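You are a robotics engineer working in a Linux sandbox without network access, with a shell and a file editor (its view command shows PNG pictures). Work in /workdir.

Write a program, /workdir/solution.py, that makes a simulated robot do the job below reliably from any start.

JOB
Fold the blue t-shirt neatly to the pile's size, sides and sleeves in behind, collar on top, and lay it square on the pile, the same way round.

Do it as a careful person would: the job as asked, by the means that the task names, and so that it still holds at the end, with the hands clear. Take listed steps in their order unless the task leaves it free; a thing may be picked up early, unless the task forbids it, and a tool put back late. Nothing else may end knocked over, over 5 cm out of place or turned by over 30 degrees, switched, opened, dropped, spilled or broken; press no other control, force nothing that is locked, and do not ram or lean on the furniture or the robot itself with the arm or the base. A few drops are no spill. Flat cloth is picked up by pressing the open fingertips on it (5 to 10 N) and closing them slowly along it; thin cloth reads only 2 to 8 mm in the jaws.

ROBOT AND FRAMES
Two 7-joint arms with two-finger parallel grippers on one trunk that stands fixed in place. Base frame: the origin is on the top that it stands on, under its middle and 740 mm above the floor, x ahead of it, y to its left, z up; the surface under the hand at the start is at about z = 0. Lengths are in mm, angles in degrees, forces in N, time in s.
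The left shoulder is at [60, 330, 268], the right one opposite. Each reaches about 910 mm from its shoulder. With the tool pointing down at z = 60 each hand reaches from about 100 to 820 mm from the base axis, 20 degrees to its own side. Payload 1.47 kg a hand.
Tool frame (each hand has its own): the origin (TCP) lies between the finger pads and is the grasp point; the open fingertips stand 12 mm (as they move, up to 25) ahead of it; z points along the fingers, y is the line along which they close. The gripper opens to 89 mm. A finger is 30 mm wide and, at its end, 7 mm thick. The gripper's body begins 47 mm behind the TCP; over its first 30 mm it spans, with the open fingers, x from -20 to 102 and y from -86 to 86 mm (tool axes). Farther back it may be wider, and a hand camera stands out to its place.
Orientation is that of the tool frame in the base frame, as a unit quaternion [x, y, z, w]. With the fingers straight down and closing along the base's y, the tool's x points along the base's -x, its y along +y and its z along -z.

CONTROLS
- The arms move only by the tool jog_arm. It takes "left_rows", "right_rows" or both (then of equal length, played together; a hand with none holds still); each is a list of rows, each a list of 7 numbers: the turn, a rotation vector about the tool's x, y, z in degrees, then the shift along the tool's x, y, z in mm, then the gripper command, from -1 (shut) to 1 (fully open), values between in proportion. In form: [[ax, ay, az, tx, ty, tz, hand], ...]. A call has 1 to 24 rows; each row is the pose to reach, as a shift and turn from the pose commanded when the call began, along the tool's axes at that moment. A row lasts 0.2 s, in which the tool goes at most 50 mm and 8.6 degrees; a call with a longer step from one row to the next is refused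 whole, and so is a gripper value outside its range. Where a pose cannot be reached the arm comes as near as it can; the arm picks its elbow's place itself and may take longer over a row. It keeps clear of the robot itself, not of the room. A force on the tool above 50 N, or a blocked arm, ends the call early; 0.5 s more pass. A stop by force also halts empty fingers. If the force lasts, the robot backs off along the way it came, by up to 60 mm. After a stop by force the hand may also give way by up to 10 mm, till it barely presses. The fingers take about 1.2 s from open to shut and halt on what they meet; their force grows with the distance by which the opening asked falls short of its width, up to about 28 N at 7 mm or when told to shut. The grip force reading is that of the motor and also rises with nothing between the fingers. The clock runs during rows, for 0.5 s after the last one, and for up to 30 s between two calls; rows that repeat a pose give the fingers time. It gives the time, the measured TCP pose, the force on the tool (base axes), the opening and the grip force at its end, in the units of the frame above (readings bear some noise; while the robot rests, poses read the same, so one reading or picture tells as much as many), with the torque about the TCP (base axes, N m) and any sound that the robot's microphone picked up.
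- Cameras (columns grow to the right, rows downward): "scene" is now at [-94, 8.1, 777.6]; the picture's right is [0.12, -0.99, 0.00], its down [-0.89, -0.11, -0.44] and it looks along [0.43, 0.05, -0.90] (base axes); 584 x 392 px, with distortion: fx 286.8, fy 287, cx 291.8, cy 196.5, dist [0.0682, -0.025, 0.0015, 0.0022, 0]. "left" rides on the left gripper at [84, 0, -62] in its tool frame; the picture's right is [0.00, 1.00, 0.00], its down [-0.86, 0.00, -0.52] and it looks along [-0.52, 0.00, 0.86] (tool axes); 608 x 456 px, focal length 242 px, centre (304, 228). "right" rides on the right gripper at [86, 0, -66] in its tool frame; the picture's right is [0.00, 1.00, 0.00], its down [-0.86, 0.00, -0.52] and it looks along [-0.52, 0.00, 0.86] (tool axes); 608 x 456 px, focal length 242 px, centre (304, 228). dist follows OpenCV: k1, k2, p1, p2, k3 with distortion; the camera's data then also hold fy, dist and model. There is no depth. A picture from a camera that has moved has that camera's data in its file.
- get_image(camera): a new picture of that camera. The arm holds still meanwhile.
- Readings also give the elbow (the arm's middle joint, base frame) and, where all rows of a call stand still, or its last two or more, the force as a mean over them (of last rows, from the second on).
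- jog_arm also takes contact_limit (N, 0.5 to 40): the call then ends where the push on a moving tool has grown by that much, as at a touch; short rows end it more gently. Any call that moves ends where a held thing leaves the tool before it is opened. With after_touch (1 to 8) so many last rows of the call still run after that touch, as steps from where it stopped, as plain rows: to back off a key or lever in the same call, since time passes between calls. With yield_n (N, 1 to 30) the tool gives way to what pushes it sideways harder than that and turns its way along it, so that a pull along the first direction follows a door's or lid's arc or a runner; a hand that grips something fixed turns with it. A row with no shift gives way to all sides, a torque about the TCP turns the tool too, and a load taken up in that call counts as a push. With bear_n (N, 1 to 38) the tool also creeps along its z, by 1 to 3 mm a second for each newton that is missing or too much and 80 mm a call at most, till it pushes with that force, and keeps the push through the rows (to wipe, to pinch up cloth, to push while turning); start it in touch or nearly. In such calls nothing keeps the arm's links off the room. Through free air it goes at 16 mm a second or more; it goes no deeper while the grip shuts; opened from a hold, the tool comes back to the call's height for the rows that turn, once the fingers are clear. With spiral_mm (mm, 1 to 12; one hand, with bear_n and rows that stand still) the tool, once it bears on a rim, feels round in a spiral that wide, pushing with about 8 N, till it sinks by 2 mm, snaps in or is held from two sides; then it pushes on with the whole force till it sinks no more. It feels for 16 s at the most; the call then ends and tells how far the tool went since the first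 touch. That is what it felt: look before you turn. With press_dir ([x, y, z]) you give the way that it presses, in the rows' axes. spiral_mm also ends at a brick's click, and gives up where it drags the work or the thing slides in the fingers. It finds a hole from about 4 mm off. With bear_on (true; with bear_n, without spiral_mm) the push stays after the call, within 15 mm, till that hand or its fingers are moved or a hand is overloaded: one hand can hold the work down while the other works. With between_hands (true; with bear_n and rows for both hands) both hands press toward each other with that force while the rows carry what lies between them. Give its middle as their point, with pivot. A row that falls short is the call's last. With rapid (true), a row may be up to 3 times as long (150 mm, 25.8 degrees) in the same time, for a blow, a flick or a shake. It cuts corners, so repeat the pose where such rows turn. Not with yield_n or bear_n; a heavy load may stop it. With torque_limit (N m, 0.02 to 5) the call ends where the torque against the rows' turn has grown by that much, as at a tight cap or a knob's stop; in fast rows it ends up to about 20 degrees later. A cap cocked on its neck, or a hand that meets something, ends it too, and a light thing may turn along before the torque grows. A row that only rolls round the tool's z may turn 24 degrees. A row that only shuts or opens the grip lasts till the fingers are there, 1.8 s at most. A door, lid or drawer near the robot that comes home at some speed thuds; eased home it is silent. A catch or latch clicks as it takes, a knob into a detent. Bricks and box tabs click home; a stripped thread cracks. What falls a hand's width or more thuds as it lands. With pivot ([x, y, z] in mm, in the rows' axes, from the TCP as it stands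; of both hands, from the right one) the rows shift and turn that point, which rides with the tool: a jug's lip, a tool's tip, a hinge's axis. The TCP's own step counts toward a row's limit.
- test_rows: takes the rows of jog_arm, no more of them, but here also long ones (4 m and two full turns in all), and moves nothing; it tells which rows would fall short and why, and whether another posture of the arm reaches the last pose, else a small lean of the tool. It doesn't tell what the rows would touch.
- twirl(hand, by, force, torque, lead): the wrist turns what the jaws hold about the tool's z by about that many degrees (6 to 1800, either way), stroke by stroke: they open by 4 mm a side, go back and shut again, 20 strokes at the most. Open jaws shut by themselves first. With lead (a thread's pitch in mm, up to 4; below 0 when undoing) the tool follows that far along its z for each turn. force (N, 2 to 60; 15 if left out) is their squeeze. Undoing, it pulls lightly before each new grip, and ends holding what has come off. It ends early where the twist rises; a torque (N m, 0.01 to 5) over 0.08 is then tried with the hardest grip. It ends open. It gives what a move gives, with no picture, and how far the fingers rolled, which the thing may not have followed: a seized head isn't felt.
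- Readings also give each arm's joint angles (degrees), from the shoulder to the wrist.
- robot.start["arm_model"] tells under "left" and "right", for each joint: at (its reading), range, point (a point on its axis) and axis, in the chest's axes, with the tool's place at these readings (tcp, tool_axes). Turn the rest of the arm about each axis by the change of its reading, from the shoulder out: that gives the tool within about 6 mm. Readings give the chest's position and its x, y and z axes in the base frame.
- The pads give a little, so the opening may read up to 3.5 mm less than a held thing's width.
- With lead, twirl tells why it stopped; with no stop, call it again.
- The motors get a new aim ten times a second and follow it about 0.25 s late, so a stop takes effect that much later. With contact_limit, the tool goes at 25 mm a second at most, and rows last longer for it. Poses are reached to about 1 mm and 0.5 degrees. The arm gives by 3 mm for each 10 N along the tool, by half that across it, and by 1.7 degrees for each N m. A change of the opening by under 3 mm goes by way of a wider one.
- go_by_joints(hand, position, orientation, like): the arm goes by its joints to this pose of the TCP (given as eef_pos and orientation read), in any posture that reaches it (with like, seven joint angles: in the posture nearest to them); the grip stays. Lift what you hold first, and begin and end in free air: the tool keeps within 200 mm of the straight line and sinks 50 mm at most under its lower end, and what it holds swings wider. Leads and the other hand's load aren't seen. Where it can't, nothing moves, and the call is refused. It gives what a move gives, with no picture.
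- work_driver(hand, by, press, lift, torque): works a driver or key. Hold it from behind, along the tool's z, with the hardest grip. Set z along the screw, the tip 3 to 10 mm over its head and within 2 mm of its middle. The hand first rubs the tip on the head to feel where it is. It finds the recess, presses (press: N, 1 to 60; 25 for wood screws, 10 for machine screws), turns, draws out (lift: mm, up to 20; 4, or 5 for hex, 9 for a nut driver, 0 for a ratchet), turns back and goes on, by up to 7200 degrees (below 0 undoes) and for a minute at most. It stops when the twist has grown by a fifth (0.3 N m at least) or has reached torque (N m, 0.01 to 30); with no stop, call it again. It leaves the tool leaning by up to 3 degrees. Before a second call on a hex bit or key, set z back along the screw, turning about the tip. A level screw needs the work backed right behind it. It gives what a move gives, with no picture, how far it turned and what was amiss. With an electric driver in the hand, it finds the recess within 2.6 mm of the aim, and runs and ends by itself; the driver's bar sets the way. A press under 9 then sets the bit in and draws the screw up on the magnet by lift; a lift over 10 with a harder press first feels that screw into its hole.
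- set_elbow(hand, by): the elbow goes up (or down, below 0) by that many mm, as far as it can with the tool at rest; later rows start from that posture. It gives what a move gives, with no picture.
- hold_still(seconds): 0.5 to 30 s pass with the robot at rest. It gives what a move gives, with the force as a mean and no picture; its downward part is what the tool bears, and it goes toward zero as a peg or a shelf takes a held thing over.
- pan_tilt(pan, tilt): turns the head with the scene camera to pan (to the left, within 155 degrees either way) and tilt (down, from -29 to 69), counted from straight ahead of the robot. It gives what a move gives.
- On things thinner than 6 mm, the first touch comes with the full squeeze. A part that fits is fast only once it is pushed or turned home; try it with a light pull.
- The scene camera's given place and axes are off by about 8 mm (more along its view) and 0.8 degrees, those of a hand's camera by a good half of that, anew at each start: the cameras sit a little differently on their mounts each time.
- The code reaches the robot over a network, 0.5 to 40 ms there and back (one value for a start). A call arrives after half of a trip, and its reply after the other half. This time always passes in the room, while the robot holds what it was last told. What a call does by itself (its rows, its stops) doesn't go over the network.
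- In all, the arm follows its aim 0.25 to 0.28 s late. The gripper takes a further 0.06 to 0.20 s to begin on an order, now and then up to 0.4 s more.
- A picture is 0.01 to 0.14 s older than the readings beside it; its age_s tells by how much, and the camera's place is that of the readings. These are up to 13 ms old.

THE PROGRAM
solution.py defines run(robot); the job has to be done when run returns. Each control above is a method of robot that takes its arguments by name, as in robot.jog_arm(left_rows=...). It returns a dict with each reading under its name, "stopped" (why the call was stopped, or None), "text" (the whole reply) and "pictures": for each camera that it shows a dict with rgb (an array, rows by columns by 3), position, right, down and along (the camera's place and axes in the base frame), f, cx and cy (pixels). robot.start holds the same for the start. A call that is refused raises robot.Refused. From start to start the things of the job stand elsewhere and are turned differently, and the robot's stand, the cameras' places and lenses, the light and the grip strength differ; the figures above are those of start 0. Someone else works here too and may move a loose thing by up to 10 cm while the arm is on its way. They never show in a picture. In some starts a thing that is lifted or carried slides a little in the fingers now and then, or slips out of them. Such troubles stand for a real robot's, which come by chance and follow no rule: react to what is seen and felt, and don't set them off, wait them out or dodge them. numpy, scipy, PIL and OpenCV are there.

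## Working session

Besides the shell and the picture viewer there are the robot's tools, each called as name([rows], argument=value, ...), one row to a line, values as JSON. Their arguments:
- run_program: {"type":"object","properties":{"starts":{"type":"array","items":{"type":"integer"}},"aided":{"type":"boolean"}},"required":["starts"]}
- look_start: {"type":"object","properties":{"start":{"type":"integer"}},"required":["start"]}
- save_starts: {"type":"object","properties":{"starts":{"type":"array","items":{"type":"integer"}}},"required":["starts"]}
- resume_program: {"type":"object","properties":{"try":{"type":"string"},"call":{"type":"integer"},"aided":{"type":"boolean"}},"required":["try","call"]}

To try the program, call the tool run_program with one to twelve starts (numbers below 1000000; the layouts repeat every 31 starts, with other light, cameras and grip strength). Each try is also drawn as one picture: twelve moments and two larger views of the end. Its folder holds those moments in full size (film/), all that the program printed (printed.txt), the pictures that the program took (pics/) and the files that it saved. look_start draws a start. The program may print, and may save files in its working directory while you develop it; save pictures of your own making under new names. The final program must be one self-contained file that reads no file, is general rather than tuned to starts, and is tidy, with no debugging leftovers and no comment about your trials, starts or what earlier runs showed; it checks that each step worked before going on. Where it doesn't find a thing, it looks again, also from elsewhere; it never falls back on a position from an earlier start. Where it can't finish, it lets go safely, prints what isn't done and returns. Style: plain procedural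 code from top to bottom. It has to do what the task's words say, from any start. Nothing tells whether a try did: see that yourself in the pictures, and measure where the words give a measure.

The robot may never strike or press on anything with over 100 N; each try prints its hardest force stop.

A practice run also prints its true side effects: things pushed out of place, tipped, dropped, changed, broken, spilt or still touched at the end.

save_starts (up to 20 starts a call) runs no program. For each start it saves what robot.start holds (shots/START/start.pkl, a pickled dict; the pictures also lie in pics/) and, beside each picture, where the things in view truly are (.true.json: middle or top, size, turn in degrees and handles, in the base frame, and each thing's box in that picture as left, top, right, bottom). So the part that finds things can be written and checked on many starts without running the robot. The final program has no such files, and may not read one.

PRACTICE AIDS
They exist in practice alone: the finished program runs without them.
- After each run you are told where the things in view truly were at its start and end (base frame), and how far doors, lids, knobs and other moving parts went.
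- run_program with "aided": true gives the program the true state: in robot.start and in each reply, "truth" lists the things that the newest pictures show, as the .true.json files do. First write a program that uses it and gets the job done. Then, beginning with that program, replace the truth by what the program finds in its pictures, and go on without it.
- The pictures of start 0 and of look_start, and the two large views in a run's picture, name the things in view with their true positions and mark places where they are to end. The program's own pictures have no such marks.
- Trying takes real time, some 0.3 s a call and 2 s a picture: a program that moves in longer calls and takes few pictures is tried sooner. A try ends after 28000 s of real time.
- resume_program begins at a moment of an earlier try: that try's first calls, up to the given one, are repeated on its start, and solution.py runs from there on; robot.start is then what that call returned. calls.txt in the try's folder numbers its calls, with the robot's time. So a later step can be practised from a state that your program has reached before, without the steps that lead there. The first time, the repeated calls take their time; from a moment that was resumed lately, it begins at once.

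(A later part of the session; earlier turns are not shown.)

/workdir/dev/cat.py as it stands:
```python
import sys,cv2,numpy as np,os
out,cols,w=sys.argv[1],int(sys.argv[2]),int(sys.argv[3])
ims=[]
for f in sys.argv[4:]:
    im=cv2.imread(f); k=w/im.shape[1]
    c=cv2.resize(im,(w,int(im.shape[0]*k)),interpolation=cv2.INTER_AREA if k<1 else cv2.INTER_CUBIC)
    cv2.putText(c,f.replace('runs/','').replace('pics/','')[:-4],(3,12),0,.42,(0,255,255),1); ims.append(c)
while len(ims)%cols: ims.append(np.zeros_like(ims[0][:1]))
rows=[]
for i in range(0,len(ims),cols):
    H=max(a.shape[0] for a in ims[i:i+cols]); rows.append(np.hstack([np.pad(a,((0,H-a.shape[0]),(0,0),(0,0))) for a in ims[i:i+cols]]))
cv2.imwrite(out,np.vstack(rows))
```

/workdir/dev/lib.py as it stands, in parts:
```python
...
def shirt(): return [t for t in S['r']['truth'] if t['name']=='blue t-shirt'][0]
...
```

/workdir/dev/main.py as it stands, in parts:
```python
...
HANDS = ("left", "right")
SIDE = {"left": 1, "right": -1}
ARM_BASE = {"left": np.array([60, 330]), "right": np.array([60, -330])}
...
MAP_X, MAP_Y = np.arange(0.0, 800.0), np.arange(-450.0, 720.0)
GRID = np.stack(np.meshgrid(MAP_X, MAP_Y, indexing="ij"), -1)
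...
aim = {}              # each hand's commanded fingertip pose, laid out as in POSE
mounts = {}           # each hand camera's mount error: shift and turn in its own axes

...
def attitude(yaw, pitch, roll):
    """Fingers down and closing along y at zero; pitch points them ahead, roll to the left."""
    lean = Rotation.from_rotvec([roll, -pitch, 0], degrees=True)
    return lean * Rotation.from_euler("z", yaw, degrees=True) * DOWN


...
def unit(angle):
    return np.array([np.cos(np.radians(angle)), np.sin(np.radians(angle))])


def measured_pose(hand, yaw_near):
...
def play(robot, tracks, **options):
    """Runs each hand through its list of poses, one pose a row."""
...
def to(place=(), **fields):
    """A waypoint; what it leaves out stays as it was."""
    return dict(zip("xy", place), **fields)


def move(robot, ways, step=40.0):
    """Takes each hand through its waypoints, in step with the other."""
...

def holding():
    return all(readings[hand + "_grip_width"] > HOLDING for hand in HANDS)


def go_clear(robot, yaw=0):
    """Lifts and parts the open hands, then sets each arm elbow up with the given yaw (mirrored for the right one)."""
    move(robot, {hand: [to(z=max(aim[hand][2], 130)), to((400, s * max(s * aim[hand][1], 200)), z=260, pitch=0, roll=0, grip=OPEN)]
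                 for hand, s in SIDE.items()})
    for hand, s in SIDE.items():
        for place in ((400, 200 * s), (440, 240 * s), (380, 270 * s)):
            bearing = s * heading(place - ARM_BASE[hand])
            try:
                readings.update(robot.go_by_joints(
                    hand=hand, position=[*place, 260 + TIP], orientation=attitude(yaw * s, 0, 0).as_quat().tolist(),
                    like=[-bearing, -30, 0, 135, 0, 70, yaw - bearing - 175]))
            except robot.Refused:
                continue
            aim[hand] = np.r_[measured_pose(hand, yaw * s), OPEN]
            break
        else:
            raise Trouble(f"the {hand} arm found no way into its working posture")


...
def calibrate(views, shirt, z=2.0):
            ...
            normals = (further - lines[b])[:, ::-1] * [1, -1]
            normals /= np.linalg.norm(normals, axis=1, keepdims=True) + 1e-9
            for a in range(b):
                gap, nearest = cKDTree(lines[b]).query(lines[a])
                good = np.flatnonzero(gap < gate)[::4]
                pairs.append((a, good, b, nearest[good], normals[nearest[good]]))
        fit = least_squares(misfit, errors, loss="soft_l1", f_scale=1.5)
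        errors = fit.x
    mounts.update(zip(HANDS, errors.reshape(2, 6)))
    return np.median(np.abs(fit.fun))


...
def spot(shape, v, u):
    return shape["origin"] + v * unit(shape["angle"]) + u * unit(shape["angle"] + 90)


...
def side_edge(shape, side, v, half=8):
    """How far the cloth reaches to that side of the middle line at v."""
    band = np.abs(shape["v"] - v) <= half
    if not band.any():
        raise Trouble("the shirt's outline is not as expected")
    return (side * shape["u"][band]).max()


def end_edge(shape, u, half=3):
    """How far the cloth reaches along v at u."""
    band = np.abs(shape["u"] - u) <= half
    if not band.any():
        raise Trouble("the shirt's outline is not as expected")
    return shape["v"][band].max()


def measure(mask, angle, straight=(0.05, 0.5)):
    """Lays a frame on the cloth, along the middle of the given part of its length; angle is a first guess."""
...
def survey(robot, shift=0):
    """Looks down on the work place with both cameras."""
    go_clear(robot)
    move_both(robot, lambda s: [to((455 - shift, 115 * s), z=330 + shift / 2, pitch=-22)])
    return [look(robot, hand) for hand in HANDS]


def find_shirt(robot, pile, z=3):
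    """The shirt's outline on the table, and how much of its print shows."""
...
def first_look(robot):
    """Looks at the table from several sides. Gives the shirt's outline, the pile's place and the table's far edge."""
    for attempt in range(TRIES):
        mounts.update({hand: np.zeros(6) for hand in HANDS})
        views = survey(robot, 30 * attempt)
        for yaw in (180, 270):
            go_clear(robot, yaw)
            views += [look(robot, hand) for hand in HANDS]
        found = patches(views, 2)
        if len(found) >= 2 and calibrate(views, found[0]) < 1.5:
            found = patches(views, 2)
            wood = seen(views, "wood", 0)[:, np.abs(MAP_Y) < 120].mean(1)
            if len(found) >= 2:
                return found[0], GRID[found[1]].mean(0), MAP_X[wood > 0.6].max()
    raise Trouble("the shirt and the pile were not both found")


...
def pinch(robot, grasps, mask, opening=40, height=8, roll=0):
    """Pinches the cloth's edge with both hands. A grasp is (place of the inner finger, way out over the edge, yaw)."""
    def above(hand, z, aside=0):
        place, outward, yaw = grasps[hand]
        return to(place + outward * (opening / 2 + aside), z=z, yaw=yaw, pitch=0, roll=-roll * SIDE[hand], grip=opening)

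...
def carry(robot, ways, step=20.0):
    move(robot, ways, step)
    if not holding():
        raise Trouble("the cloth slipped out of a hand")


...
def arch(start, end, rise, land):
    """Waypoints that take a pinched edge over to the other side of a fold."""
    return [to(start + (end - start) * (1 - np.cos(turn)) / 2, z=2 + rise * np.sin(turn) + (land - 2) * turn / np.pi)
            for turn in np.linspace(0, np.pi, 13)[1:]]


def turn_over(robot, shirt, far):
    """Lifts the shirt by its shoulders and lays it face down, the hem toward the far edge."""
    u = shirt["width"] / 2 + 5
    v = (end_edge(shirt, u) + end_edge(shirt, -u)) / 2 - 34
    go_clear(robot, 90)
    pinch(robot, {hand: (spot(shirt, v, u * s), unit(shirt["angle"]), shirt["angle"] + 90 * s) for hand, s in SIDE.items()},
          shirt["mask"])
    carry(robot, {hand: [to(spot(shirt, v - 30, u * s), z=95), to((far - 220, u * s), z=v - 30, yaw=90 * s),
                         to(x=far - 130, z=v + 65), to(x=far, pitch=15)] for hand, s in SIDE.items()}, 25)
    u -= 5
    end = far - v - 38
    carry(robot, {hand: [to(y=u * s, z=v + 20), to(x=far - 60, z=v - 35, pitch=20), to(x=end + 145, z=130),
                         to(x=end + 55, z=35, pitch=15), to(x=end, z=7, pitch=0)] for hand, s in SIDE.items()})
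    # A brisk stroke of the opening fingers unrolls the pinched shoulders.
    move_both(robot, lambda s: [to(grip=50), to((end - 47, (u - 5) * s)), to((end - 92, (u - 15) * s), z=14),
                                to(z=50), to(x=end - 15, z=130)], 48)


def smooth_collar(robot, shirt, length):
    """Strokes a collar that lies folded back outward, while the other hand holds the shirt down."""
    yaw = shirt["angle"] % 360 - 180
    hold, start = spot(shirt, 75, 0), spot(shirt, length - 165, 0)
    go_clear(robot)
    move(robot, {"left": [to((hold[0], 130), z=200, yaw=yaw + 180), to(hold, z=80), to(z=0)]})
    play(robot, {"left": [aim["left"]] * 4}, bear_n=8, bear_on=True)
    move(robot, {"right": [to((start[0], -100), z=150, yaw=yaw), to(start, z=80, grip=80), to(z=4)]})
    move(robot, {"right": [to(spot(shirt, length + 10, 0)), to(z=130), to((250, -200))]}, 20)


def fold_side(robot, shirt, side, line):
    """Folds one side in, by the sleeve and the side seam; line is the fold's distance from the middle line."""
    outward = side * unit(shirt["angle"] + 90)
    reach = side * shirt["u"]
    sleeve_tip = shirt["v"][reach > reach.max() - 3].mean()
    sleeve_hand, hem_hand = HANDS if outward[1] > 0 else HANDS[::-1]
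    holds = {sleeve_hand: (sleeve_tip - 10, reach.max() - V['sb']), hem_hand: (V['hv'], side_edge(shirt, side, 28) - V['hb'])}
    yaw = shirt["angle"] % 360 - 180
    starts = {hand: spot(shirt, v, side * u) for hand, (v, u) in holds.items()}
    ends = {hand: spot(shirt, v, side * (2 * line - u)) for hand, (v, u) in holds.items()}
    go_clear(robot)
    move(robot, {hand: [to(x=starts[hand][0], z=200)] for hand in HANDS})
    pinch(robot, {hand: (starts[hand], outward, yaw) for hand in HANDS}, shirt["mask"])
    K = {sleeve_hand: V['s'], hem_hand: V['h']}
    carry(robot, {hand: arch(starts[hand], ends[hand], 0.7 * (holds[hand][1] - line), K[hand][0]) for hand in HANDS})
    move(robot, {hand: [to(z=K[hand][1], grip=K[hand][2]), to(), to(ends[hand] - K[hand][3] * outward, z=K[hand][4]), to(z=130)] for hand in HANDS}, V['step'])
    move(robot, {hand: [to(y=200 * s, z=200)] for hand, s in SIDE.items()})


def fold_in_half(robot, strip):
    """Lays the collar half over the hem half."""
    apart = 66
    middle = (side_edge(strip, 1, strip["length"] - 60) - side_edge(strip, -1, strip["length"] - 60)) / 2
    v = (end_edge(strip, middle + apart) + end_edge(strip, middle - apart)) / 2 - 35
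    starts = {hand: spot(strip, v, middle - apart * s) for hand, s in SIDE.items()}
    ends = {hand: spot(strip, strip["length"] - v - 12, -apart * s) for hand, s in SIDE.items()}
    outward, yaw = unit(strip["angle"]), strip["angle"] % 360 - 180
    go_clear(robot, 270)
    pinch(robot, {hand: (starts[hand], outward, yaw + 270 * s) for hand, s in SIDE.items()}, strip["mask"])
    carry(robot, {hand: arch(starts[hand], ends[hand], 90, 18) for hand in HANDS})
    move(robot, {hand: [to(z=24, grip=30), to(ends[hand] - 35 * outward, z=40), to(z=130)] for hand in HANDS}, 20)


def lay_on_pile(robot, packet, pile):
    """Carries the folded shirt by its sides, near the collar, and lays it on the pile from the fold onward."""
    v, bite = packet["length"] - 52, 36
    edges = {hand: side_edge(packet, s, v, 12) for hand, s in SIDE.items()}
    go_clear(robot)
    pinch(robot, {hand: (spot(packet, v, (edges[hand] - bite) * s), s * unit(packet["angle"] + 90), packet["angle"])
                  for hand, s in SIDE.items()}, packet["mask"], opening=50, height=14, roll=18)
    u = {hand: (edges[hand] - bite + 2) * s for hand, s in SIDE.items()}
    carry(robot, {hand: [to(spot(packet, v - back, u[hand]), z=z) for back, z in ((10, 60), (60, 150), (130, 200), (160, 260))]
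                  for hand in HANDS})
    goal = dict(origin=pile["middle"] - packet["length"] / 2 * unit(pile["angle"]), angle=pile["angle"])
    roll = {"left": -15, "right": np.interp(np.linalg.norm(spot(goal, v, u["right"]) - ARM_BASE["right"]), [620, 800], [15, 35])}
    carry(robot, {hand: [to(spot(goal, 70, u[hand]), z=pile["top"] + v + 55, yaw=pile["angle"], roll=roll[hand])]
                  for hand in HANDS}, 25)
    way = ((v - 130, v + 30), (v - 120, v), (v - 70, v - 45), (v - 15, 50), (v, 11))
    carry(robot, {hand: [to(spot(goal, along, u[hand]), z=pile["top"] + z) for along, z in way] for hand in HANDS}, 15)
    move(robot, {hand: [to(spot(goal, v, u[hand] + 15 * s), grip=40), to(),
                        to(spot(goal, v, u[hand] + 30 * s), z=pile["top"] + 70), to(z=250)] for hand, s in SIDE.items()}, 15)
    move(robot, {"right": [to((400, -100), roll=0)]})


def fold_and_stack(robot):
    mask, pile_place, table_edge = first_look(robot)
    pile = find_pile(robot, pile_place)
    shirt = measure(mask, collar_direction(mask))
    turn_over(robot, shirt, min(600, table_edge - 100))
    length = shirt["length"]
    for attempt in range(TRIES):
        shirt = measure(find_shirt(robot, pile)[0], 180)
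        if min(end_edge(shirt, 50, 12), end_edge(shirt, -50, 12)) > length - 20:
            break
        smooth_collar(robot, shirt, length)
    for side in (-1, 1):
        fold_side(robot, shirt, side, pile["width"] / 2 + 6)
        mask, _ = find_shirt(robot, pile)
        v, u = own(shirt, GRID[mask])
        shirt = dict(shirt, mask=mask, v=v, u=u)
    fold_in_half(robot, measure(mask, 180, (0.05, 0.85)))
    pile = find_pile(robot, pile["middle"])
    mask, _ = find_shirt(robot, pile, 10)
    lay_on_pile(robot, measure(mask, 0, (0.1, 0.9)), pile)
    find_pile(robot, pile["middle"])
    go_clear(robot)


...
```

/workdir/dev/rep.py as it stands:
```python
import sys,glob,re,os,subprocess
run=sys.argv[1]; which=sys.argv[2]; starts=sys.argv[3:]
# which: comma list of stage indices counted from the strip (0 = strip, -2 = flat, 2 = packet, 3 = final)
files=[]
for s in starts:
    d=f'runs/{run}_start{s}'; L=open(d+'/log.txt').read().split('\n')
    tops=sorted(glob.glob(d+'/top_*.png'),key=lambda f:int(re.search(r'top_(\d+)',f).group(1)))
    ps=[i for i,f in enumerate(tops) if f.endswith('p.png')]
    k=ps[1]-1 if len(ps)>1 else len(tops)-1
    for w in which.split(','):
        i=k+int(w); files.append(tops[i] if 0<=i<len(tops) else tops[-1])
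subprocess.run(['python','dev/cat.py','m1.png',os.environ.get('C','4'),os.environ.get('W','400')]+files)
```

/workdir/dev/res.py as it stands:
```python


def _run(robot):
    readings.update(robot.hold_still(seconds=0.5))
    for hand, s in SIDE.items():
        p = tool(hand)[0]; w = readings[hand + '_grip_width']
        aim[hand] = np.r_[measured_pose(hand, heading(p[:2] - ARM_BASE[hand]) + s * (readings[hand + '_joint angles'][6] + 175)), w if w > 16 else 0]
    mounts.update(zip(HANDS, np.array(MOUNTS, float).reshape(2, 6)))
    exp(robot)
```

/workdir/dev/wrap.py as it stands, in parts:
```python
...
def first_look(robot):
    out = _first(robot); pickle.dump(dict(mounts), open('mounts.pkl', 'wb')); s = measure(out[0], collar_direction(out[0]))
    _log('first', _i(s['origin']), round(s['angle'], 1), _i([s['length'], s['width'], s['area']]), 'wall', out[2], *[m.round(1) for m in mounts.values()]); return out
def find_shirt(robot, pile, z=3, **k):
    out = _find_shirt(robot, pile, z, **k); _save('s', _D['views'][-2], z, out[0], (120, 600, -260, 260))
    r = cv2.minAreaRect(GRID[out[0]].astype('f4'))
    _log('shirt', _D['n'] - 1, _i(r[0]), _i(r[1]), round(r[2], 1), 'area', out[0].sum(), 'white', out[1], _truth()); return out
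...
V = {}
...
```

View /workdir/m1.png

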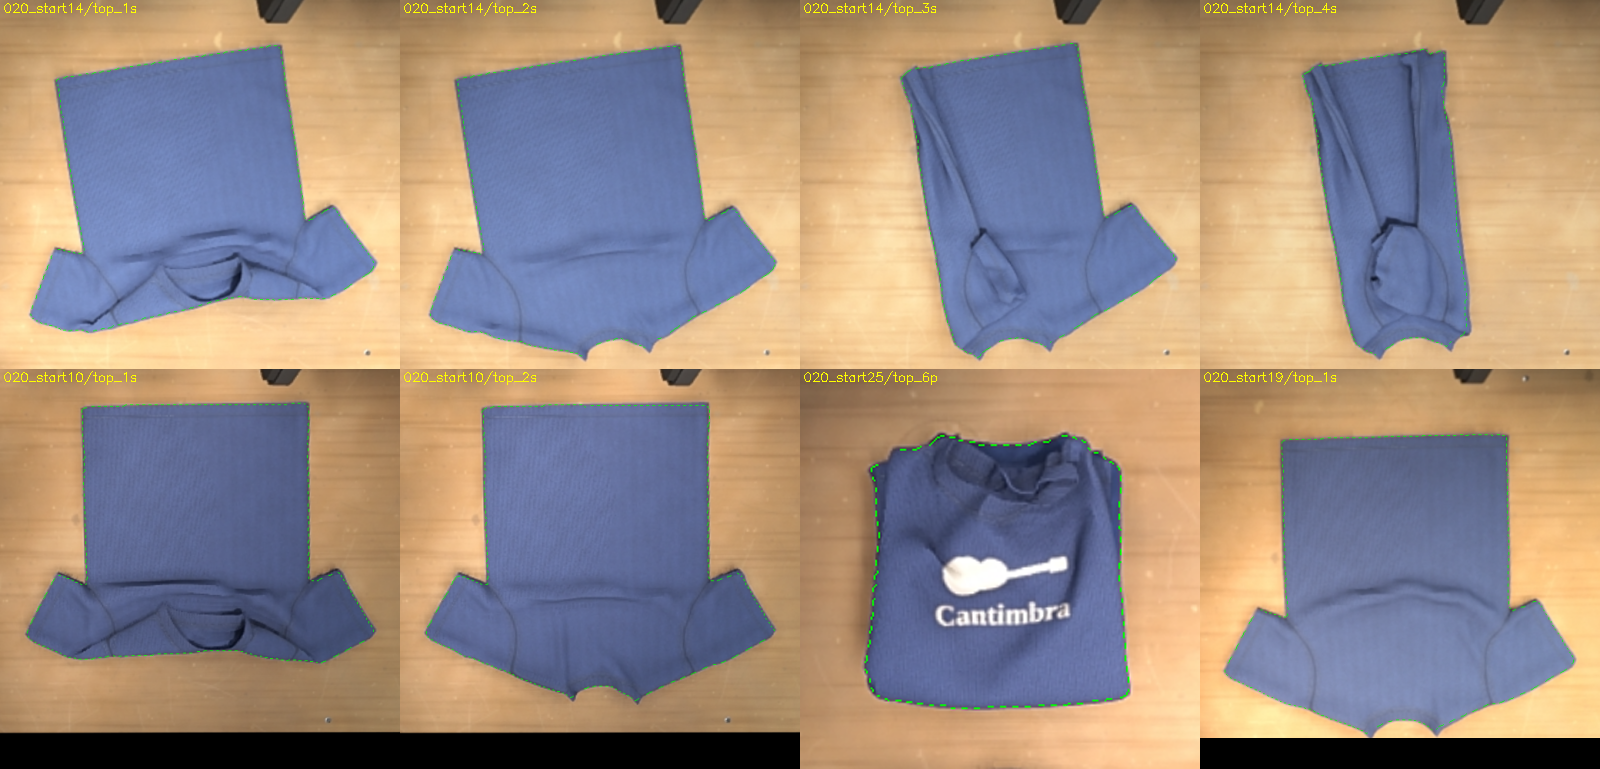

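```bash
cd /workdir; python - <<'E'
s=open('dev/main.py').read()
def rep(a,b):
    global s
    assert a in s, a
    s=s.replace(a,b)
rep("def go_clear(robot, yaw=0):","def go_clear(robot, left_yaw=0, right_yaw=0):")
rep("with the given yaw (mirrored for the right one)","with its hand at the given yaw")
rep("    for hand, s in SIDE.items():\n        for place in ((400","    for (hand, s), yaw in zip(SIDE.items(), (left_yaw, right_yaw)):\n        for place in ((400")
rep("attitude(yaw * s, 0, 0)","attitude(yaw, 0, 0)"); rep("70, yaw - bearing - 175","70, s * yaw - bearing - 175"); rep("measured_pose(hand, yaw * s)","measured_pose(hand, yaw)")
rep("go_clear(robot, yaw)\n","go_clear(robot, yaw, -yaw)\n"); rep("go_clear(robot, 90)","go_clear(robot, 90, -90)"); rep("go_clear(robot, 270)","go_clear(robot, 270, -270)")
rep("""    go_clear(robot)
    move(robot, {"left": [to((hold[0], 130)""","""    go_clear(robot, 180, 0)
    move(robot, {"left": [to((hold[0], 130)""")
rep("mounts = {}  ","room = {}             # how far ahead the hands may work\nmounts = {}  ")
rep("to((455 - shift, 115 * s)",'to((room["far"] - 150 - shift, 115 * s)')
rep("        mounts.update({hand: np.zeros(6) for hand in HANDS})\n","        mounts.update({hand: np.zeros(6) for hand in HANDS})\n        room[\"far\"] = 550\n")
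rep("""                return found[0], GRID[found[1]].mean(0), MAP_X[wood > 0.6].max()""","""                room["far"] = min(600, MAP_X[wood > 0.6].max() - 100)
                return found[0], GRID[found[1]].mean(0)""")
rep("def turn_over(robot, shirt, far):","def turn_over(robot, shirt):"); rep('''    u = shirt["width"] / 2 + 5\n''','''    far, u = room["far"], shirt["width"] / 2 + 5\n''')
rep("mask, pile_place, table_edge = first_look","mask, pile_place = first_look"); rep("turn_over(robot, shirt, min(600, table_edge - 100))","turn_over(robot, shirt)")
rep("to(x=end, z=7, pitch=0)","to(x=end, z=10, pitch=0)"); rep("z=14),\n","z=16),\n")
old=s[s.index("    holds = {sleeve_hand:"):s.index("def fold_in_half")]
rep(old,'''    holds = {sleeve_hand: (sleeve_tip - 10, reach.max() - 35), hem_hand: (32, side_edge(shirt, side, 32) - 27)}
    wipes = {sleeve_hand: 65, hem_hand: 30}
    yaw = shirt["angle"] % 360 - 180
    starts = {hand: spot(shirt, v, side * u) for hand, (v, u) in holds.items()}
    ends = {hand: spot(shirt, v, side * (2 * line - u)) for hand, (v, u) in holds.items()}
    go_clear(robot)
    move(robot, {hand: [to(x=starts[hand][0], z=200)] for hand in HANDS})
    pinch(robot, {hand: (starts[hand], outward, yaw) for hand in HANDS}, shirt["mask"])
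    carry(robot, {hand: arch(starts[hand], ends[hand], 0.7 * (holds[hand][1] - line), 21) for hand in HANDS})
    move(robot, {hand: [to(grip=36), to(), to(ends[hand] - wipes[hand] * outward, z=25), to(z=130)] for hand in HANDS}, 20)
    move(robot, {hand: [to(y=200 * s, z=200)] for hand, s in SIDE.items()})


''')
rep("middle - apart)) / 2 - 35","middle - apart)) / 2 - V['bite']")
rep("""90, 18) for hand in HANDS})
    move(robot, {hand: [to(z=24, grip=30), to(ends[hand] - 35 * outward, z=40), to(z=130)] for hand in HANDS}, 20)""",
"""90, V['z']) for hand in HANDS})
    move(robot, {hand: [to(grip=36), to(), to(ends[hand] - 30 * outward, pitch=7, z=V['z2']), to(ends[hand] - 60 * outward, pitch=14), to(z=60),
                        to(ends[hand], z=130)] for hand in HANDS}, V['step'])""")
old=s[s.index("def lay_on_pile"):s.index("def fold_and_stack")]
rep(old,'''def lay_on_pile(robot, packet, pile):
    """Carries the folded shirt by its sides, near the collar, and lays it on the pile from the fold onward."""
    v, bite = packet["length"] - 52, 34
    edges = {hand: side_edge(packet, s, v, 12) for hand, s in SIDE.items()}
    yaw = {"left": 180, "right": 0}
    go_clear(robot, 180, 0)
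    pinch(robot, {hand: (spot(packet, v, (edges[hand] - bite) * s), s * unit(packet["angle"] + 90), packet["angle"] + yaw[hand])
                  for hand, s in SIDE.items()}, packet["mask"], opening=48, height=14, roll=18)
    u = {hand: (edges[hand] - bite + 2) * s for hand, s in SIDE.items()}
    carry(robot, {hand: [to(spot(packet, v - back, u[hand]), z=z) for back, z in ((10, 60), (60, 150), (110, 200), (130, 250))]
                  for hand in HANDS})
    goal = dict(origin=pile["middle"] - packet["length"] / 2 * unit(pile["angle"]), angle=pile["angle"])
    roll = {"left": -18, "right": np.interp(np.linalg.norm(spot(goal, v, u["right"]) - ARM_BASE["right"]), [640, 800], [18, 35])}
    carry(robot, {hand: [to(spot(goal, 90, u[hand]), z=pile["top"] + v + 55, yaw=pile["angle"] + yaw[hand], pitch=-15, roll=roll[hand])]
                  for hand in HANDS}, 25)
    way = ((35, v + 25, -15), (40, v - 10, -15), (v - 55, v - 50, -10), (v - 15, 50, -3), (v, 13, 0))
    carry(robot, {hand: [to(spot(goal, along, u[hand]), z=pile["top"] + z, pitch=pitch) for along, z, pitch in way] for hand in HANDS}, 15)
    move(robot, {hand: [to(spot(goal, v, u[hand] + 15 * s), grip=40), to(),
                        to(spot(goal, v, u[hand] + 30 * s), z=pile["top"] + 70), to(z=250)] for hand, s in SIDE.items()}, 15)
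    move(robot, {"right": [to((400, -100), roll=0)]})


''')
open('dev/main.py','w').write(s)
w=open('dev/wrap.py').read()
w=w.replace("'wall', out[2]","'far', room['far']").replace("(120, 600, -260, 260)","(100, 600, -260, 260)")
open('dev/wrap.py','w').write(w)
E
sed -i 's/    mounts.update(zip/    room["far"] = 600\n    mounts.update(zip/' dev/res.py
cat > dev/v1.py <<'E'
def variant(i):
    V.update({0:dict(bite=35,z=18,z2=20,step=20),
              1:dict(bite=28,z=18,z2=20,step=20),
              2:dict(bite=28,z=26,z2=24,step=48),
              3:dict(bite=35,z=26,z2=22,step=48)}[{7:0,19:1,21:2,14:3,10:1,16:2,17:0,25:3,11:0,13:1,22:2,30:3}[i]])
E
cat dev/main.py dev/wrap.py dev/v1.py > solution.py; python -c "import solution"
```

```text
(no output)
```

run_program(starts=[7,11,19,13,22,16,14,25], aided=true)

```text
start 7: the program ran to its end; ended at 269 s after 132 calls; force stops 0; side effects: none; picture: runs/021_start7/film.png
truly, at the start (base frame, mm): blue t-shirt middle [315.0, 63.0, 2.0], its own corners (two of the hem, then the upper outer ends) [[83.0, 169.0, 2.0], [145.0, -126.0, 2.0], [460.0, -142.0, 3.0], [367.0, 309.0, 3.0]], the middle of its top edge [491.0, 99.0, 2.0], 100% lying open; folded blue t-shirt middle [287.0, 483.0, 51.0], turned -90.0 degrees; folded blue t-shirt middle [288.0, 478.0, 10.0], turned -91.0 degrees; safety goggles middle [384.0, 855.0, 247.0], turned -90.0 degrees
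truly, at the end (base frame, mm): blue t-shirt middle [275.0, 483.0, 74.0], its own corners (two of the hem, then the upper outer ends) [[357.0, 543.0, 67.0], [352.0, 385.0, 63.0], [269.0, 497.0, 66.0], [287.0, 462.0, 74.0]], the middle of its top edge [367.0, 464.0, 65.0], 30% lying open; folded blue t-shirt middle [287.0, 483.0, 51.0], turned -90.0 degrees; folded blue t-shirt middle [282.0, 484.0, 30.0], turned -89.0 degrees; folded blue t-shirt middle [288.0, 478.0, 10.0], turned -91.0 degrees

start 11: the program ran to its end; ended at 123 s after 65 calls; force stops 1, the hardest at 50 N; side effects: tee pile is still touched; picture: runs/021_start11/film.png
truly, at the start (base frame, mm): blue t-shirt middle [315.0, -101.0, 2.0], its own corners (two of the hem, then the upper outer ends) [[121.0, 63.0, 2.0], [100.0, -237.0, 2.0], [399.0, -338.0, 3.0], [432.0, 121.0, 3.0]], the middle of its top edge [494.0, -114.0, 2.0], 100% lying open; folded blue t-shirt middle [287.0, 333.0, 51.0], turned -90.0 degrees; folded blue t-shirt middle [282.0, 334.0, 30.0], turned -89.0 degrees; folded blue t-shirt middle [288.0, 328.0, 10.0], turned -91.0 degrees
truly, at the end (base frame, mm): blue t-shirt middle [352.0, 0.0, 3.0], its own corners (two of the hem, then the upper outer ends) [[556.0, 146.0, 2.0], [552.0, -150.0, 7.0], [248.0, -219.0, 11.0], [256.0, 222.0, 8.0]], the middle of its top edge [183.0, 2.0, 2.0], 100% lying open; folded blue t-shirt middle [288.0, 328.0, 10.0], turned -91.0 degrees; folded blue t-shirt middle [283.0, 336.0, 30.0], turned -89.0 degrees; folded blue t-shirt middle [289.0, 340.0, 51.0], turned -90.0 degrees
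Not done: stopped in row 1 (left hand): the force on the tool passed its limit at 50 N (the readings are from after the stop); the commanded pose is now the measured one

start 19: the program ran to its end; ended at 104 s after 51 calls; force stops 0; side effects: none; picture: runs/021_start19/film.png
truly, at the start (base frame, mm): blue t-shirt middle [276.0, 41.0, 2.0], its own corners (two of the hem, then the upper outer ends) [[29.0, 99.0, 2.0], [147.0, -178.0, 2.0], [460.0, -131.0, 3.0], [278.0, 292.0, 3.0]], the middle of its top edge [442.0, 112.0, 2.0], 100% lying open; folded blue t-shirt middle [237.0, 483.0, 51.0], turned -90.0 degrees; folded blue t-shirt middle [238.0, 478.0, 10.0], turned -91.0 degrees
truly, at the end (base frame, mm): blue t-shirt middle [304.0, 1.0, 3.0], its own corners (two of the hem, then the upper outer ends) [[505.0, 149.0, 2.0], [505.0, -144.0, 12.0], [213.0, -217.0, 7.0], [201.0, 219.0, 11.0]], the middle of its top edge [133.0, -4.0, 2.0], 98% lying open; folded blue t-shirt middle [237.0, 483.0, 51.0], turned -90.0 degrees; folded blue t-shirt middle [238.0, 478.0, 10.0], turned -91.0 degrees; folded blue t-shirt middle [232.0, 484.0, 30.0], turned -89.0 degrees
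Not done: the left hand fell short of its aim

start 13: the program ran to its end; ended at 251 s after 133 calls; force stops 0; side effects: none; picture: runs/021_start13/film.png
truly, at the start (base frame, mm): blue t-shirt middle [316.0, -51.0, 2.0], its own corners (two of the hem, then the upper outer ends) [[128.0, 120.0, 2.0], [96.0, -179.0, 2.0], [392.0, -291.0, 3.0], [441.0, 167.0, 3.0]], the middle of its top edge [495.0, -71.0, 2.0], 100% lying open; folded blue t-shirt middle [287.0, 383.0, 51.0], turned -90.0 degrees; folded blue t-shirt middle [282.0, 384.0, 30.0], turned -89.0 degrees; folded blue t-shirt middle [288.0, 378.0, 10.0], turned -91.0 degrees
truly, at the end (base frame, mm): blue t-shirt middle [279.0, 388.0, 75.0], its own corners (two of the hem, then the upper outer ends) [[355.0, 430.0, 71.0], [357.0, 317.0, 67.0], [281.0, 410.0, 70.0], [283.0, 355.0, 79.0]], the middle of its top edge [377.0, 394.0, 64.0], 29% lying open; folded blue t-shirt middle [287.0, 383.0, 51.0], turned -90.0 degrees; folded blue t-shirt middle [282.0, 384.0, 30.0], turned -89.0 degrees; folded blue t-shirt middle [288.0, 378.0, 10.0], turned -91.0 degrees

start 22: the program ran to its end; ended at 257 s after 131 calls; force stops 0; side effects: none; picture: runs/021_start22/film.png
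truly, at the start (base frame, mm): blue t-shirt middle [333.0, -36.0, 2.0], its own corners (two of the hem, then the upper outer ends) [[159.0, 150.0, 2.0], [104.0, -146.0, 2.0], [390.0, -281.0, 3.0], [474.0, 172.0, 3.0]], the middle of its top edge [510.0, -69.0, 2.0], 100% lying open; folded blue t-shirt middle [287.0, 383.0, 51.0], turned -90.0 degrees; folded blue t-shirt middle [282.0, 384.0, 30.0], turned -89.0 degrees; folded blue t-shirt middle [288.0, 378.0, 10.0], turned -91.0 degrees
truly, at the end (base frame, mm): blue t-shirt middle [276.0, 385.0, 75.0], its own corners (two of the hem, then the upper outer ends) [[360.0, 425.0, 71.0], [351.0, 347.0, 70.0], [282.0, 398.0, 70.0], [266.0, 363.0, 78.0]], the middle of its top edge [371.0, 392.0, 67.0], 27% lying open; folded blue t-shirt middle [287.0, 383.0, 51.0], turned -90.0 degrees; folded blue t-shirt middle [282.0, 384.0, 30.0], turned -89.0 degrees; folded blue t-shirt middle [288.0, 378.0, 10.0], turned -91.0 degrees

start 16: the program ran to its end; ended at 289 s after 146 calls; force stops 0; side effects: none; picture: runs/021_start16/film.png
truly, at the start (base frame, mm): blue t-shirt middle [301.0, -21.0, 2.0], its own corners (two of the hem, then the upper outer ends) [[59.0, 55.0, 2.0], [156.0, -230.0, 2.0], [471.0, -207.0, 3.0], [323.0, 229.0, 3.0]], the middle of its top edge [472.0, 37.0, 2.0], 100% lying open; folded blue t-shirt middle [287.0, 433.0, 51.0], turned -90.0 degrees; folded blue t-shirt middle [282.0, 434.0, 30.0], turned -89.0 degrees; folded blue t-shirt middle [288.0, 428.0, 10.0], turned -91.0 degrees
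truly, at the end (base frame, mm): blue t-shirt middle [274.0, 437.0, 74.0], its own corners (two of the hem, then the upper outer ends) [[365.0, 475.0, 73.0], [367.0, 387.0, 71.0], [262.0, 459.0, 70.0], [276.0, 422.0, 80.0]], the middle of its top edge [369.0, 447.0, 70.0], 28% lying open; folded blue t-shirt middle [287.0, 433.0, 51.0], turned -90.0 degrees; folded blue t-shirt middle [282.0, 434.0, 30.0], turned -89.0 degrees; folded blue t-shirt middle [288.0, 428.0, 10.0], turned -91.0 degrees

start 14: the program ran to its end; ended at 281 s after 145 calls; force stops 0; side effects: none; picture: runs/021_start14/film.png
truly, at the start (base frame, mm): blue t-shirt middle [283.0, -14.0, 2.0], its own corners (two of the hem, then the upper outer ends) [[49.0, 88.0, 2.0], [116.0, -206.0, 3.0], [432.0, -216.0, 3.0], [330.0, 233.0, 3.0]], the middle of its top edge [458.0, 26.0, 2.0], 100% lying open; folded blue t-shirt middle [287.0, 433.0, 51.0], turned -90.0 degrees; folded blue t-shirt middle [282.0, 434.0, 30.0], turned -89.0 degrees; folded blue t-shirt middle [288.0, 428.0, 10.0], turned -91.0 degrees
truly, at the end (base frame, mm): blue t-shirt middle [277.0, 434.0, 74.0], its own corners (two of the hem, then the upper outer ends) [[372.0, 467.0, 68.0], [370.0, 379.0, 76.0], [249.0, 431.0, 66.0], [285.0, 399.0, 73.0]], the middle of its top edge [367.0, 428.0, 68.0], 27% lying open; folded blue t-shirt middle [287.0, 433.0, 51.0], turned -90.0 degrees; folded blue t-shirt middle [282.0, 434.0, 30.0], turned -89.0 degrees; folded blue t-shirt middle [288.0, 428.0, 10.0], turned -91.0 degrees

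start 25: the program ran to its end; ended at 93 s after 51 calls; force stops 1, the hardest at 50 N; side effects: tee pile is still touched; picture: runs/021_start25/film.png
truly, at the start (base frame, mm): blue t-shirt middle [301.0, -89.0, 2.0], its own corners (two of the hem, then the upper outer ends) [[166.0, 126.0, 2.0], [56.0, -154.0, 2.0], [311.0, -340.0, 3.0], [480.0, 88.0, 3.0]], the middle of its top edge [469.0, -155.0, 2.0], 100% lying open; folded blue t-shirt middle [287.0, 333.0, 51.0], turned -90.0 degrees; folded blue t-shirt middle [282.0, 334.0, 30.0], turned -89.0 degrees; folded blue t-shirt middle [288.0, 328.0, 10.0], turned -91.0 degrees
truly, at the end (base frame, mm): blue t-shirt middle [358.0, 0.0, 3.0], its own corners (two of the hem, then the upper outer ends) [[560.0, 147.0, 2.0], [558.0, -149.0, 6.0], [257.0, -220.0, 12.0], [261.0, 221.0, 8.0]], the middle of its top edge [186.0, 0.0, 2.0], 100% lying open; folded blue t-shirt middle [288.0, 328.0, 10.0], turned -91.0 degrees; folded blue t-shirt middle [287.0, 333.0, 51.0], turned -90.0 degrees; folded blue t-shirt middle [282.0, 334.0, 30.0], turned -89.0 degrees
Not done: stopped in row 1 (left hand): the force on the tool passed its limit at 50 N (the readings are from after the stop); the commanded pose is now the measured one
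```

```bash
cd /workdir; for s in 11 25 19; do echo == $s; tail -4 runs/021_start$s/log.txt | cut -c1-130; tail -4 runs/021_start$s/joints.txt| cut -c1-80; done; for s in 7 13 22 16 14; do grep pile runs/021_start$s/log.txt | tail -1 | sed 's/T own.*neck//'; done; C=6 W=290 python dev/rep.py 021 0,2,3 7 13 22 16 14
```

```text
== 11
shirt 2 [360,1] [455,388] 89.6 area 120770 white 0 T own[[556,146,2],[552,-150,7],[248,-219,11],[256,222,8]] neck[183,2,2] top16.0
STOP jog_arm .3] stops so far: 1, the hardest at 50 N stopped in row 1 (left hand): the force on the tool passed its limit at 50 N
pinch 123.0 [277,213,12] w40.0 [521,136,6] w40.5
end [277,213,12,-1,0,0,40] [27,-18,2,174,2,24,-154] [521,136,6,-1,0,0,40] [42,50,4,76,-4,54,-132]
117.3 go_ [400,200,285][25,-22,-3,129,-1,73,-158]w89.0 [400,-200,285][24,-22,-2,
118.7 jog [275,201,225][28,-46,3,155,2,71,-151]w89.0 [525,-200,225][21,3,-6,114,
121.6 jog [275,213,68][27,-28,2,173,2,35,-154]w40.0 [523,138,70][42,47,4,75,-4,5
123.0 jog [277,213,37][27,-18,2,174,2,24,-154]w40.0 [522,136,31][42,50,4,76,-4,5
== 25
shirt 1 [368,0] [454,389] 90.0 area 120348 white 0 T own[[560,147,2],[558,-149,6],[257,-220,12],[261,221,8]] neck[186,0,2] top19.0
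STOP jog_arm .1] stops so far: 1, the hardest at 50 N stopped in row 1 (left hand): the force on the tool passed its limit at 50 N
pinch 93.1 [280,211,16] w38.9 [531,138,12] w40.1
end [280,211,16,-1,0,0,40] [28,-19,1,173,0,26,-152] [531,138,12,-1,0,0,40] [42,52,4,72,-4,57,-132]
86.8 go_ [400,200,285][23,-22,-2,129,-1,73,-158]w89.0 [400,-200,285][23,-22,-2,1
88.9 jog [282,200,225][27,-44,3,154,2,70,-152]w89.0 [530,-200,225][21,4,-6,113,0
92.0 jog [281,212,66][28,-26,1,172,0,34,-153]w38.9 [532,140,67][42,49,4,71,-4,60
93.1 jog [280,211,40][28,-19,1,173,0,26,-152]w38.9 [531,138,37][42,52,4,72,-4,57
== 19
pinch 66.4 [316,225,2] w3.4 [438,-56,2] w3.3
shirt 1 [315,5] [390,447] 0.8 area 120011 white 0 T own[[505,149,2],[505,-144,12],[213,-217,7],[201,219,11]] neck[133,-4,2] top19.
pinch 104.3 [219,215,43] w40.0 [476,141,9] w40.4
end [219,215,43,0,0,0,40] [21,-46,23,181,24,46,-159] [476,141,9,0,0,0,40] [43,44,8,86,-7,50,-128]
98.4 go_ [400,200,286][23,-22,-2,129,-1,73,-159]w88.5 [400,-200,284][23,-22,-2,1
100.0 jog [217,199,224][31,-60,7,161,6,78,-146]w88.5 [477,-198,225][22,-6,-4,124
103.2 jog [219,215,68][21,-46,23,181,24,46,-159]w40.0 [474,140,68][43,41,8,86,-6
104.3 jog [219,215,68][21,-46,23,181,24,46,-159]w40.0 [476,141,34][43,44,8,86,-7
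pile 6 [285,482] -2.1 [193,199,84] [367,464,65] top101.0 cor[[206,583],[194,387],[355,377],[373,560]] c[275,483,74]
pile 6 [291,389] -0.8 [180,189,92] [377,394,64] top104.0 cor[[210,485],[205,293],[356,287],[365,475]] c[279,388,75]
pile 6 [287,386] 1.2 [185,192,88] [371,392,67] top100.0 cor[[357,470],[198,474],[203,290],[366,308]] c[276,385,75]
pile 7 [286,440] 4.9 [186,195,88] [369,447,70] top103.0 cor[[363,521],[194,528],[207,337],[367,348]] c[274,437,74]
pile 7 [283,432] -4.0 [185,187,86] [367,428,68] top100.0 cor[[212,531],[193,349],[367,347],[374,513]] c[277,434,74]
```

View /workdir/m1.png

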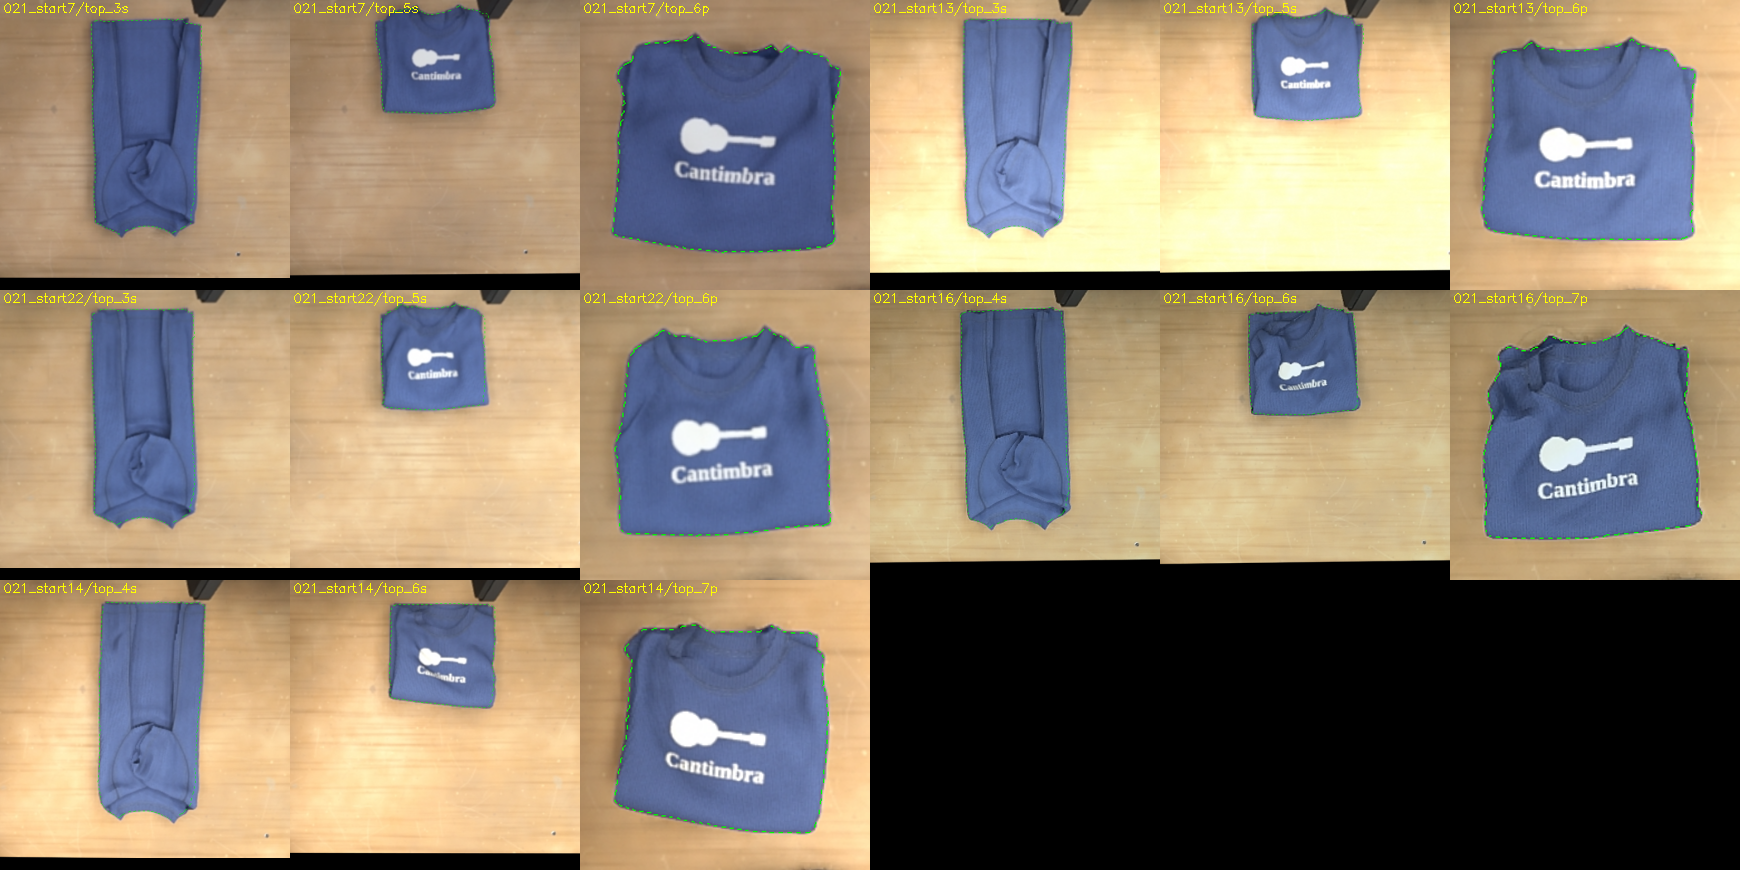

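```bash
cd /workdir; python - <<'E'
s=open('dev/main.py').read()
def rep(a,b):
    global s
    assert a in s, a
    s=s.replace(a,b)
rep('''def holding():''','''def lean(hand, place):
    """The pitch that keeps the wrist far enough from the arm's own base to reach down at that place."""
    ahead, aside = place - ARM_BASE[hand]
    return -np.degrees(np.arcsin(np.clip((np.sqrt(max(225 ** 2 - aside ** 2, 0)) - ahead) / 300, 0, 0.4)))


def holding():''')
rep("z=z, yaw=yaw, pitch=0, roll=-roll * SIDE[hand], grip=opening)","z=z, yaw=yaw, pitch=lean(hand, place),\n                  roll=-roll * SIDE[hand], grip=opening)")
rep("pitch=lean(hand, place),","pitch=lean(hand, place + outward * opening / 2),")
old=s[s.index("def turn_over"):s.index("def smooth_collar")]
rep(old,'''def turn_over(robot, shirt, middle):
    """Lifts the shirt by its shoulders and lays it face down along y = middle, the hem toward the far edge."""
    far, u = room["far"], shirt["width"] / 2 + 5
    v = (end_edge(shirt, u) + end_edge(shirt, -u)) / 2 - 34
    go_clear(robot, 90, -90)
    pinch(robot, {hand: (spot(shirt, v, u * s), unit(shirt["angle"]), shirt["angle"] + 90 * s) for hand, s in SIDE.items()},
          shirt["mask"])
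    carry(robot, {hand: [to(spot(shirt, v - 30, u * s), z=95), to((far - 220, middle + u * s), z=v - 30, yaw=90 * s, pitch=0),
                         to(x=far - 130, z=v + 65), to(x=far, pitch=15)] for hand, s in SIDE.items()}, 25)
    u -= 5
    end = far - v - 38
    carry(robot, {hand: [to(y=middle + u * s, z=v + 20), to(x=far - 60, z=v - 35, pitch=20), to(x=end + 145, z=130),
                         to(x=end + 55, z=35, pitch=15), to(x=end, z=10, pitch=0)] for hand, s in SIDE.items()})
    # A brisk stroke of the opening fingers unrolls the pinched shoulders.
    stroke = {hand: [np.array([end - back, middle + (u - inward) * s]) for back, inward in ((42, 5), (80, 15))] for hand, s in SIDE.items()}
    move(robot, {hand: [to(grip=50), to(first, z=11, pitch=lean(hand, first)), to(last, z=19, pitch=lean(hand, last)), to(z=55),
                        to(x=end - 15, z=130, pitch=0)] for hand, (first, last) in stroke.items()}, 48)


''')
rep("turn_over(robot, shirt)\n",'turn_over(robot, shirt, min(0, pile["middle"][1] - pile["width"] / 2 - shirt["u"].max() - 55))\n')
rep("V['bite']","32"); rep("V['z'])","18)"); rep("V['z2']","20"); rep("V['step']","20")
rep('pile["width"] / 2 + 6','pile["width"] / 2 + 3')
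open('dev/main.py','w').write(s)
E
grep -n get_image runs/021_start13/calls.txt | cut -d: -f2 | tr '\n' ';' | sed 's/ s get_image//g'; grep -E "first|shirt [35]" runs/021_start13/log.txt
cat > dev/x1.py <<'E'
MOUNTS=[0]*12
def exp(robot):
    pile=dict(middle=np.array([287,383.]))
    p=measure(find_shirt(robot,pile,10)[0],0,(.1,.9))
    go_clear(robot)
    for u in (-50,0,50):
        move(robot,{'right':[to(spot(p,14,u),z=70,grip=40),to(z=25)]})
        play(robot,{'right':[aim['right']]*8},bear_n=15); print(aim['right'])
        move(robot,{'right':[to(z=70)]})
    find_shirt(robot,pile,10)
E
cat dev/main.py dev/wrap.py dev/res.py dev/x1.py > solution.py
```

```text
5 6.0;6 6.0;10 16.2;11 16.2;15 22.1;16 22.1;21 37.8;23 39.2;28 52.6;29 52.7;42 81.6;43 81.6;49 91.1;50 91.2;62 111.5;63 111.6;69 119.9;70 120.0;82 140.7;83 140.8;88 157.4;89 157.4;100 186.9;102 188.3;107 198.4;108 198.5;113 208.1;114 208.1;128 240.8;130 242.2;first [111,-29] -6.4 [397,297,127209] far 600 [ 1.2  0.6 -0.6 -0.4  0.  -0.3] [-0.1  1.4  1.8  0.2  0.7  0.9]
shirt 3 [371,-6] [389,193] -0.0 area 68328 white 0 T own[[558,49,15],[552,-65,29],[278,27,23],[273,-28,15]] neck[191,1,2] top31.0 cor[[562,91],[198,83],[204,-81],[558,-99]] c[362,0,7]
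shirt 5 [482,-6] [199,199] 90.0 area 35361 white 2113 T own[[555,47,9],[557,-76,10],[482,21,5],[487,-30,9]] neck[573,4,2] top38.0 cor[[558,95],[393,91],[397,-98],[557,-102]] c[473,-1,11]
```

resume_program(try="021_start13", call=108, aided=true)

```text
start 13: the program ran to its end; ended at 214 s after 13 calls; force stops 0; side effects: none; picture: runs/022_start13/film.png
truly, at the start (base frame, mm): blue t-shirt middle [316.0, -51.0, 2.0], its own corners (two of the hem, then the upper outer ends) [[128.0, 120.0, 2.0], [96.0, -179.0, 2.0], [392.0, -291.0, 3.0], [441.0, 167.0, 3.0]], the middle of its top edge [495.0, -71.0, 2.0], 100% lying open; folded blue t-shirt middle [287.0, 383.0, 51.0], turned -90.0 degrees; folded blue t-shirt middle [282.0, 384.0, 30.0], turned -89.0 degrees; folded blue t-shirt middle [288.0, 378.0, 10.0], turned -91.0 degrees
truly, at the end (base frame, mm): blue t-shirt middle [472.0, -1.0, 11.0], its own corners (two of the hem, then the upper outer ends) [[555.0, 47.0, 9.0], [557.0, -77.0, 10.0], [482.0, 21.0, 5.0], [486.0, -31.0, 9.0]], the middle of its top edge [572.0, 3.0, 4.0], 31% lying open; folded blue t-shirt middle [287.0, 383.0, 51.0], turned -90.0 degrees; folded blue t-shirt middle [282.0, 384.0, 30.0], turned -89.0 degrees; folded blue t-shirt middle [288.0, 378.0, 10.0], turned -91.0 degrees
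[ 3.94966590e+02 -5.49192597e+01  4.10049999e+00 -1.14591521e-01
 -1.14820436e-01 -2.29067916e-01  4.00000000e+01]
Traceback (most recent call last):
  File "solution.py", line 612, in run
    try: _run(_Spy(robot))
         ~~~~^^^^^^^^^^^^^
  File "solution.py", line 627, in _run
    exp(robot)
    ~~~^^^^^^^
  File "solution.py", line 636, in exp
    move(robot,{'right':[to(z=70)]})
    ~~~~^^^^^^^^^^^^^^^^^^^^^^^^^^^^
  File "solution.py", line 114, in move
    play(robot, tracks)
    ~~~~^^^^^^^^^^^^^^^
  File "solution.py", line 93, in play
    raise Trouble(problem)
<run_path>.Trouble: stopped in row 2 (right hand): the held thing left the tool; the commanded pose is now the measured one
```

```bash
cd /workdir; cat runs/022_start13/log.txt; ls runs/021_start13/film; python - <<'E'
import cv2,glob
fs=sorted(glob.glob('runs/021_start13/pics/*_left.png'))
ims=[cv2.imread(f) for f in (fs[-2],fs[-4])]+[cv2.imread(sorted(glob.glob('runs/021_start13/film/*.png'))[-1])]
import numpy as np
a=cv2.resize(ims[0][60:300,300:600],None,fx=2.5,fy=2.5,interpolation=cv2.INTER_CUBIC)
b=cv2.resize(ims[2][60:300,30:330],None,fx=2.5,fy=2.5,interpolation=cv2.INTER_CUBIC)
cv2.imwrite('m1.png',np.hstack([a,b]))
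E
```

```text
shirt 0 [481,-9] [200,201] 1.4 area 34953 white 1772 T own[[555,47,9],[557,-76,10],[482,21,5],[487,-30,9]] neck[573,4,2] top38.0 cor[[558,95],[393,91],[397,-98],[557,-102]] c[473,-1,11]
STOP jog_arm s: [[1.0, -0.0001, 0.0001], [0.0001, 1.0, 0.0], [-0.0001, 0.0, 1.0]] head pan, tilt: [0.8, 64.3] stopped in row 2 (right hand): the held thing left the tool; the commanded pose is now the measured one
end [400,200,260,0,0,0,89] [23,-22,-2,129,-1,73,-158] [393,-55,46,0,0,0,40] [30,8,10,136,-2,36,-139]
00_0s.png
01_17s.png
02_31s.png
03_53s.png
04_72s.png
05_91s.png
06_105s.png
07_128s.png
08_157s.png
09_195s.png
10_216s.png
11_251s.png
```

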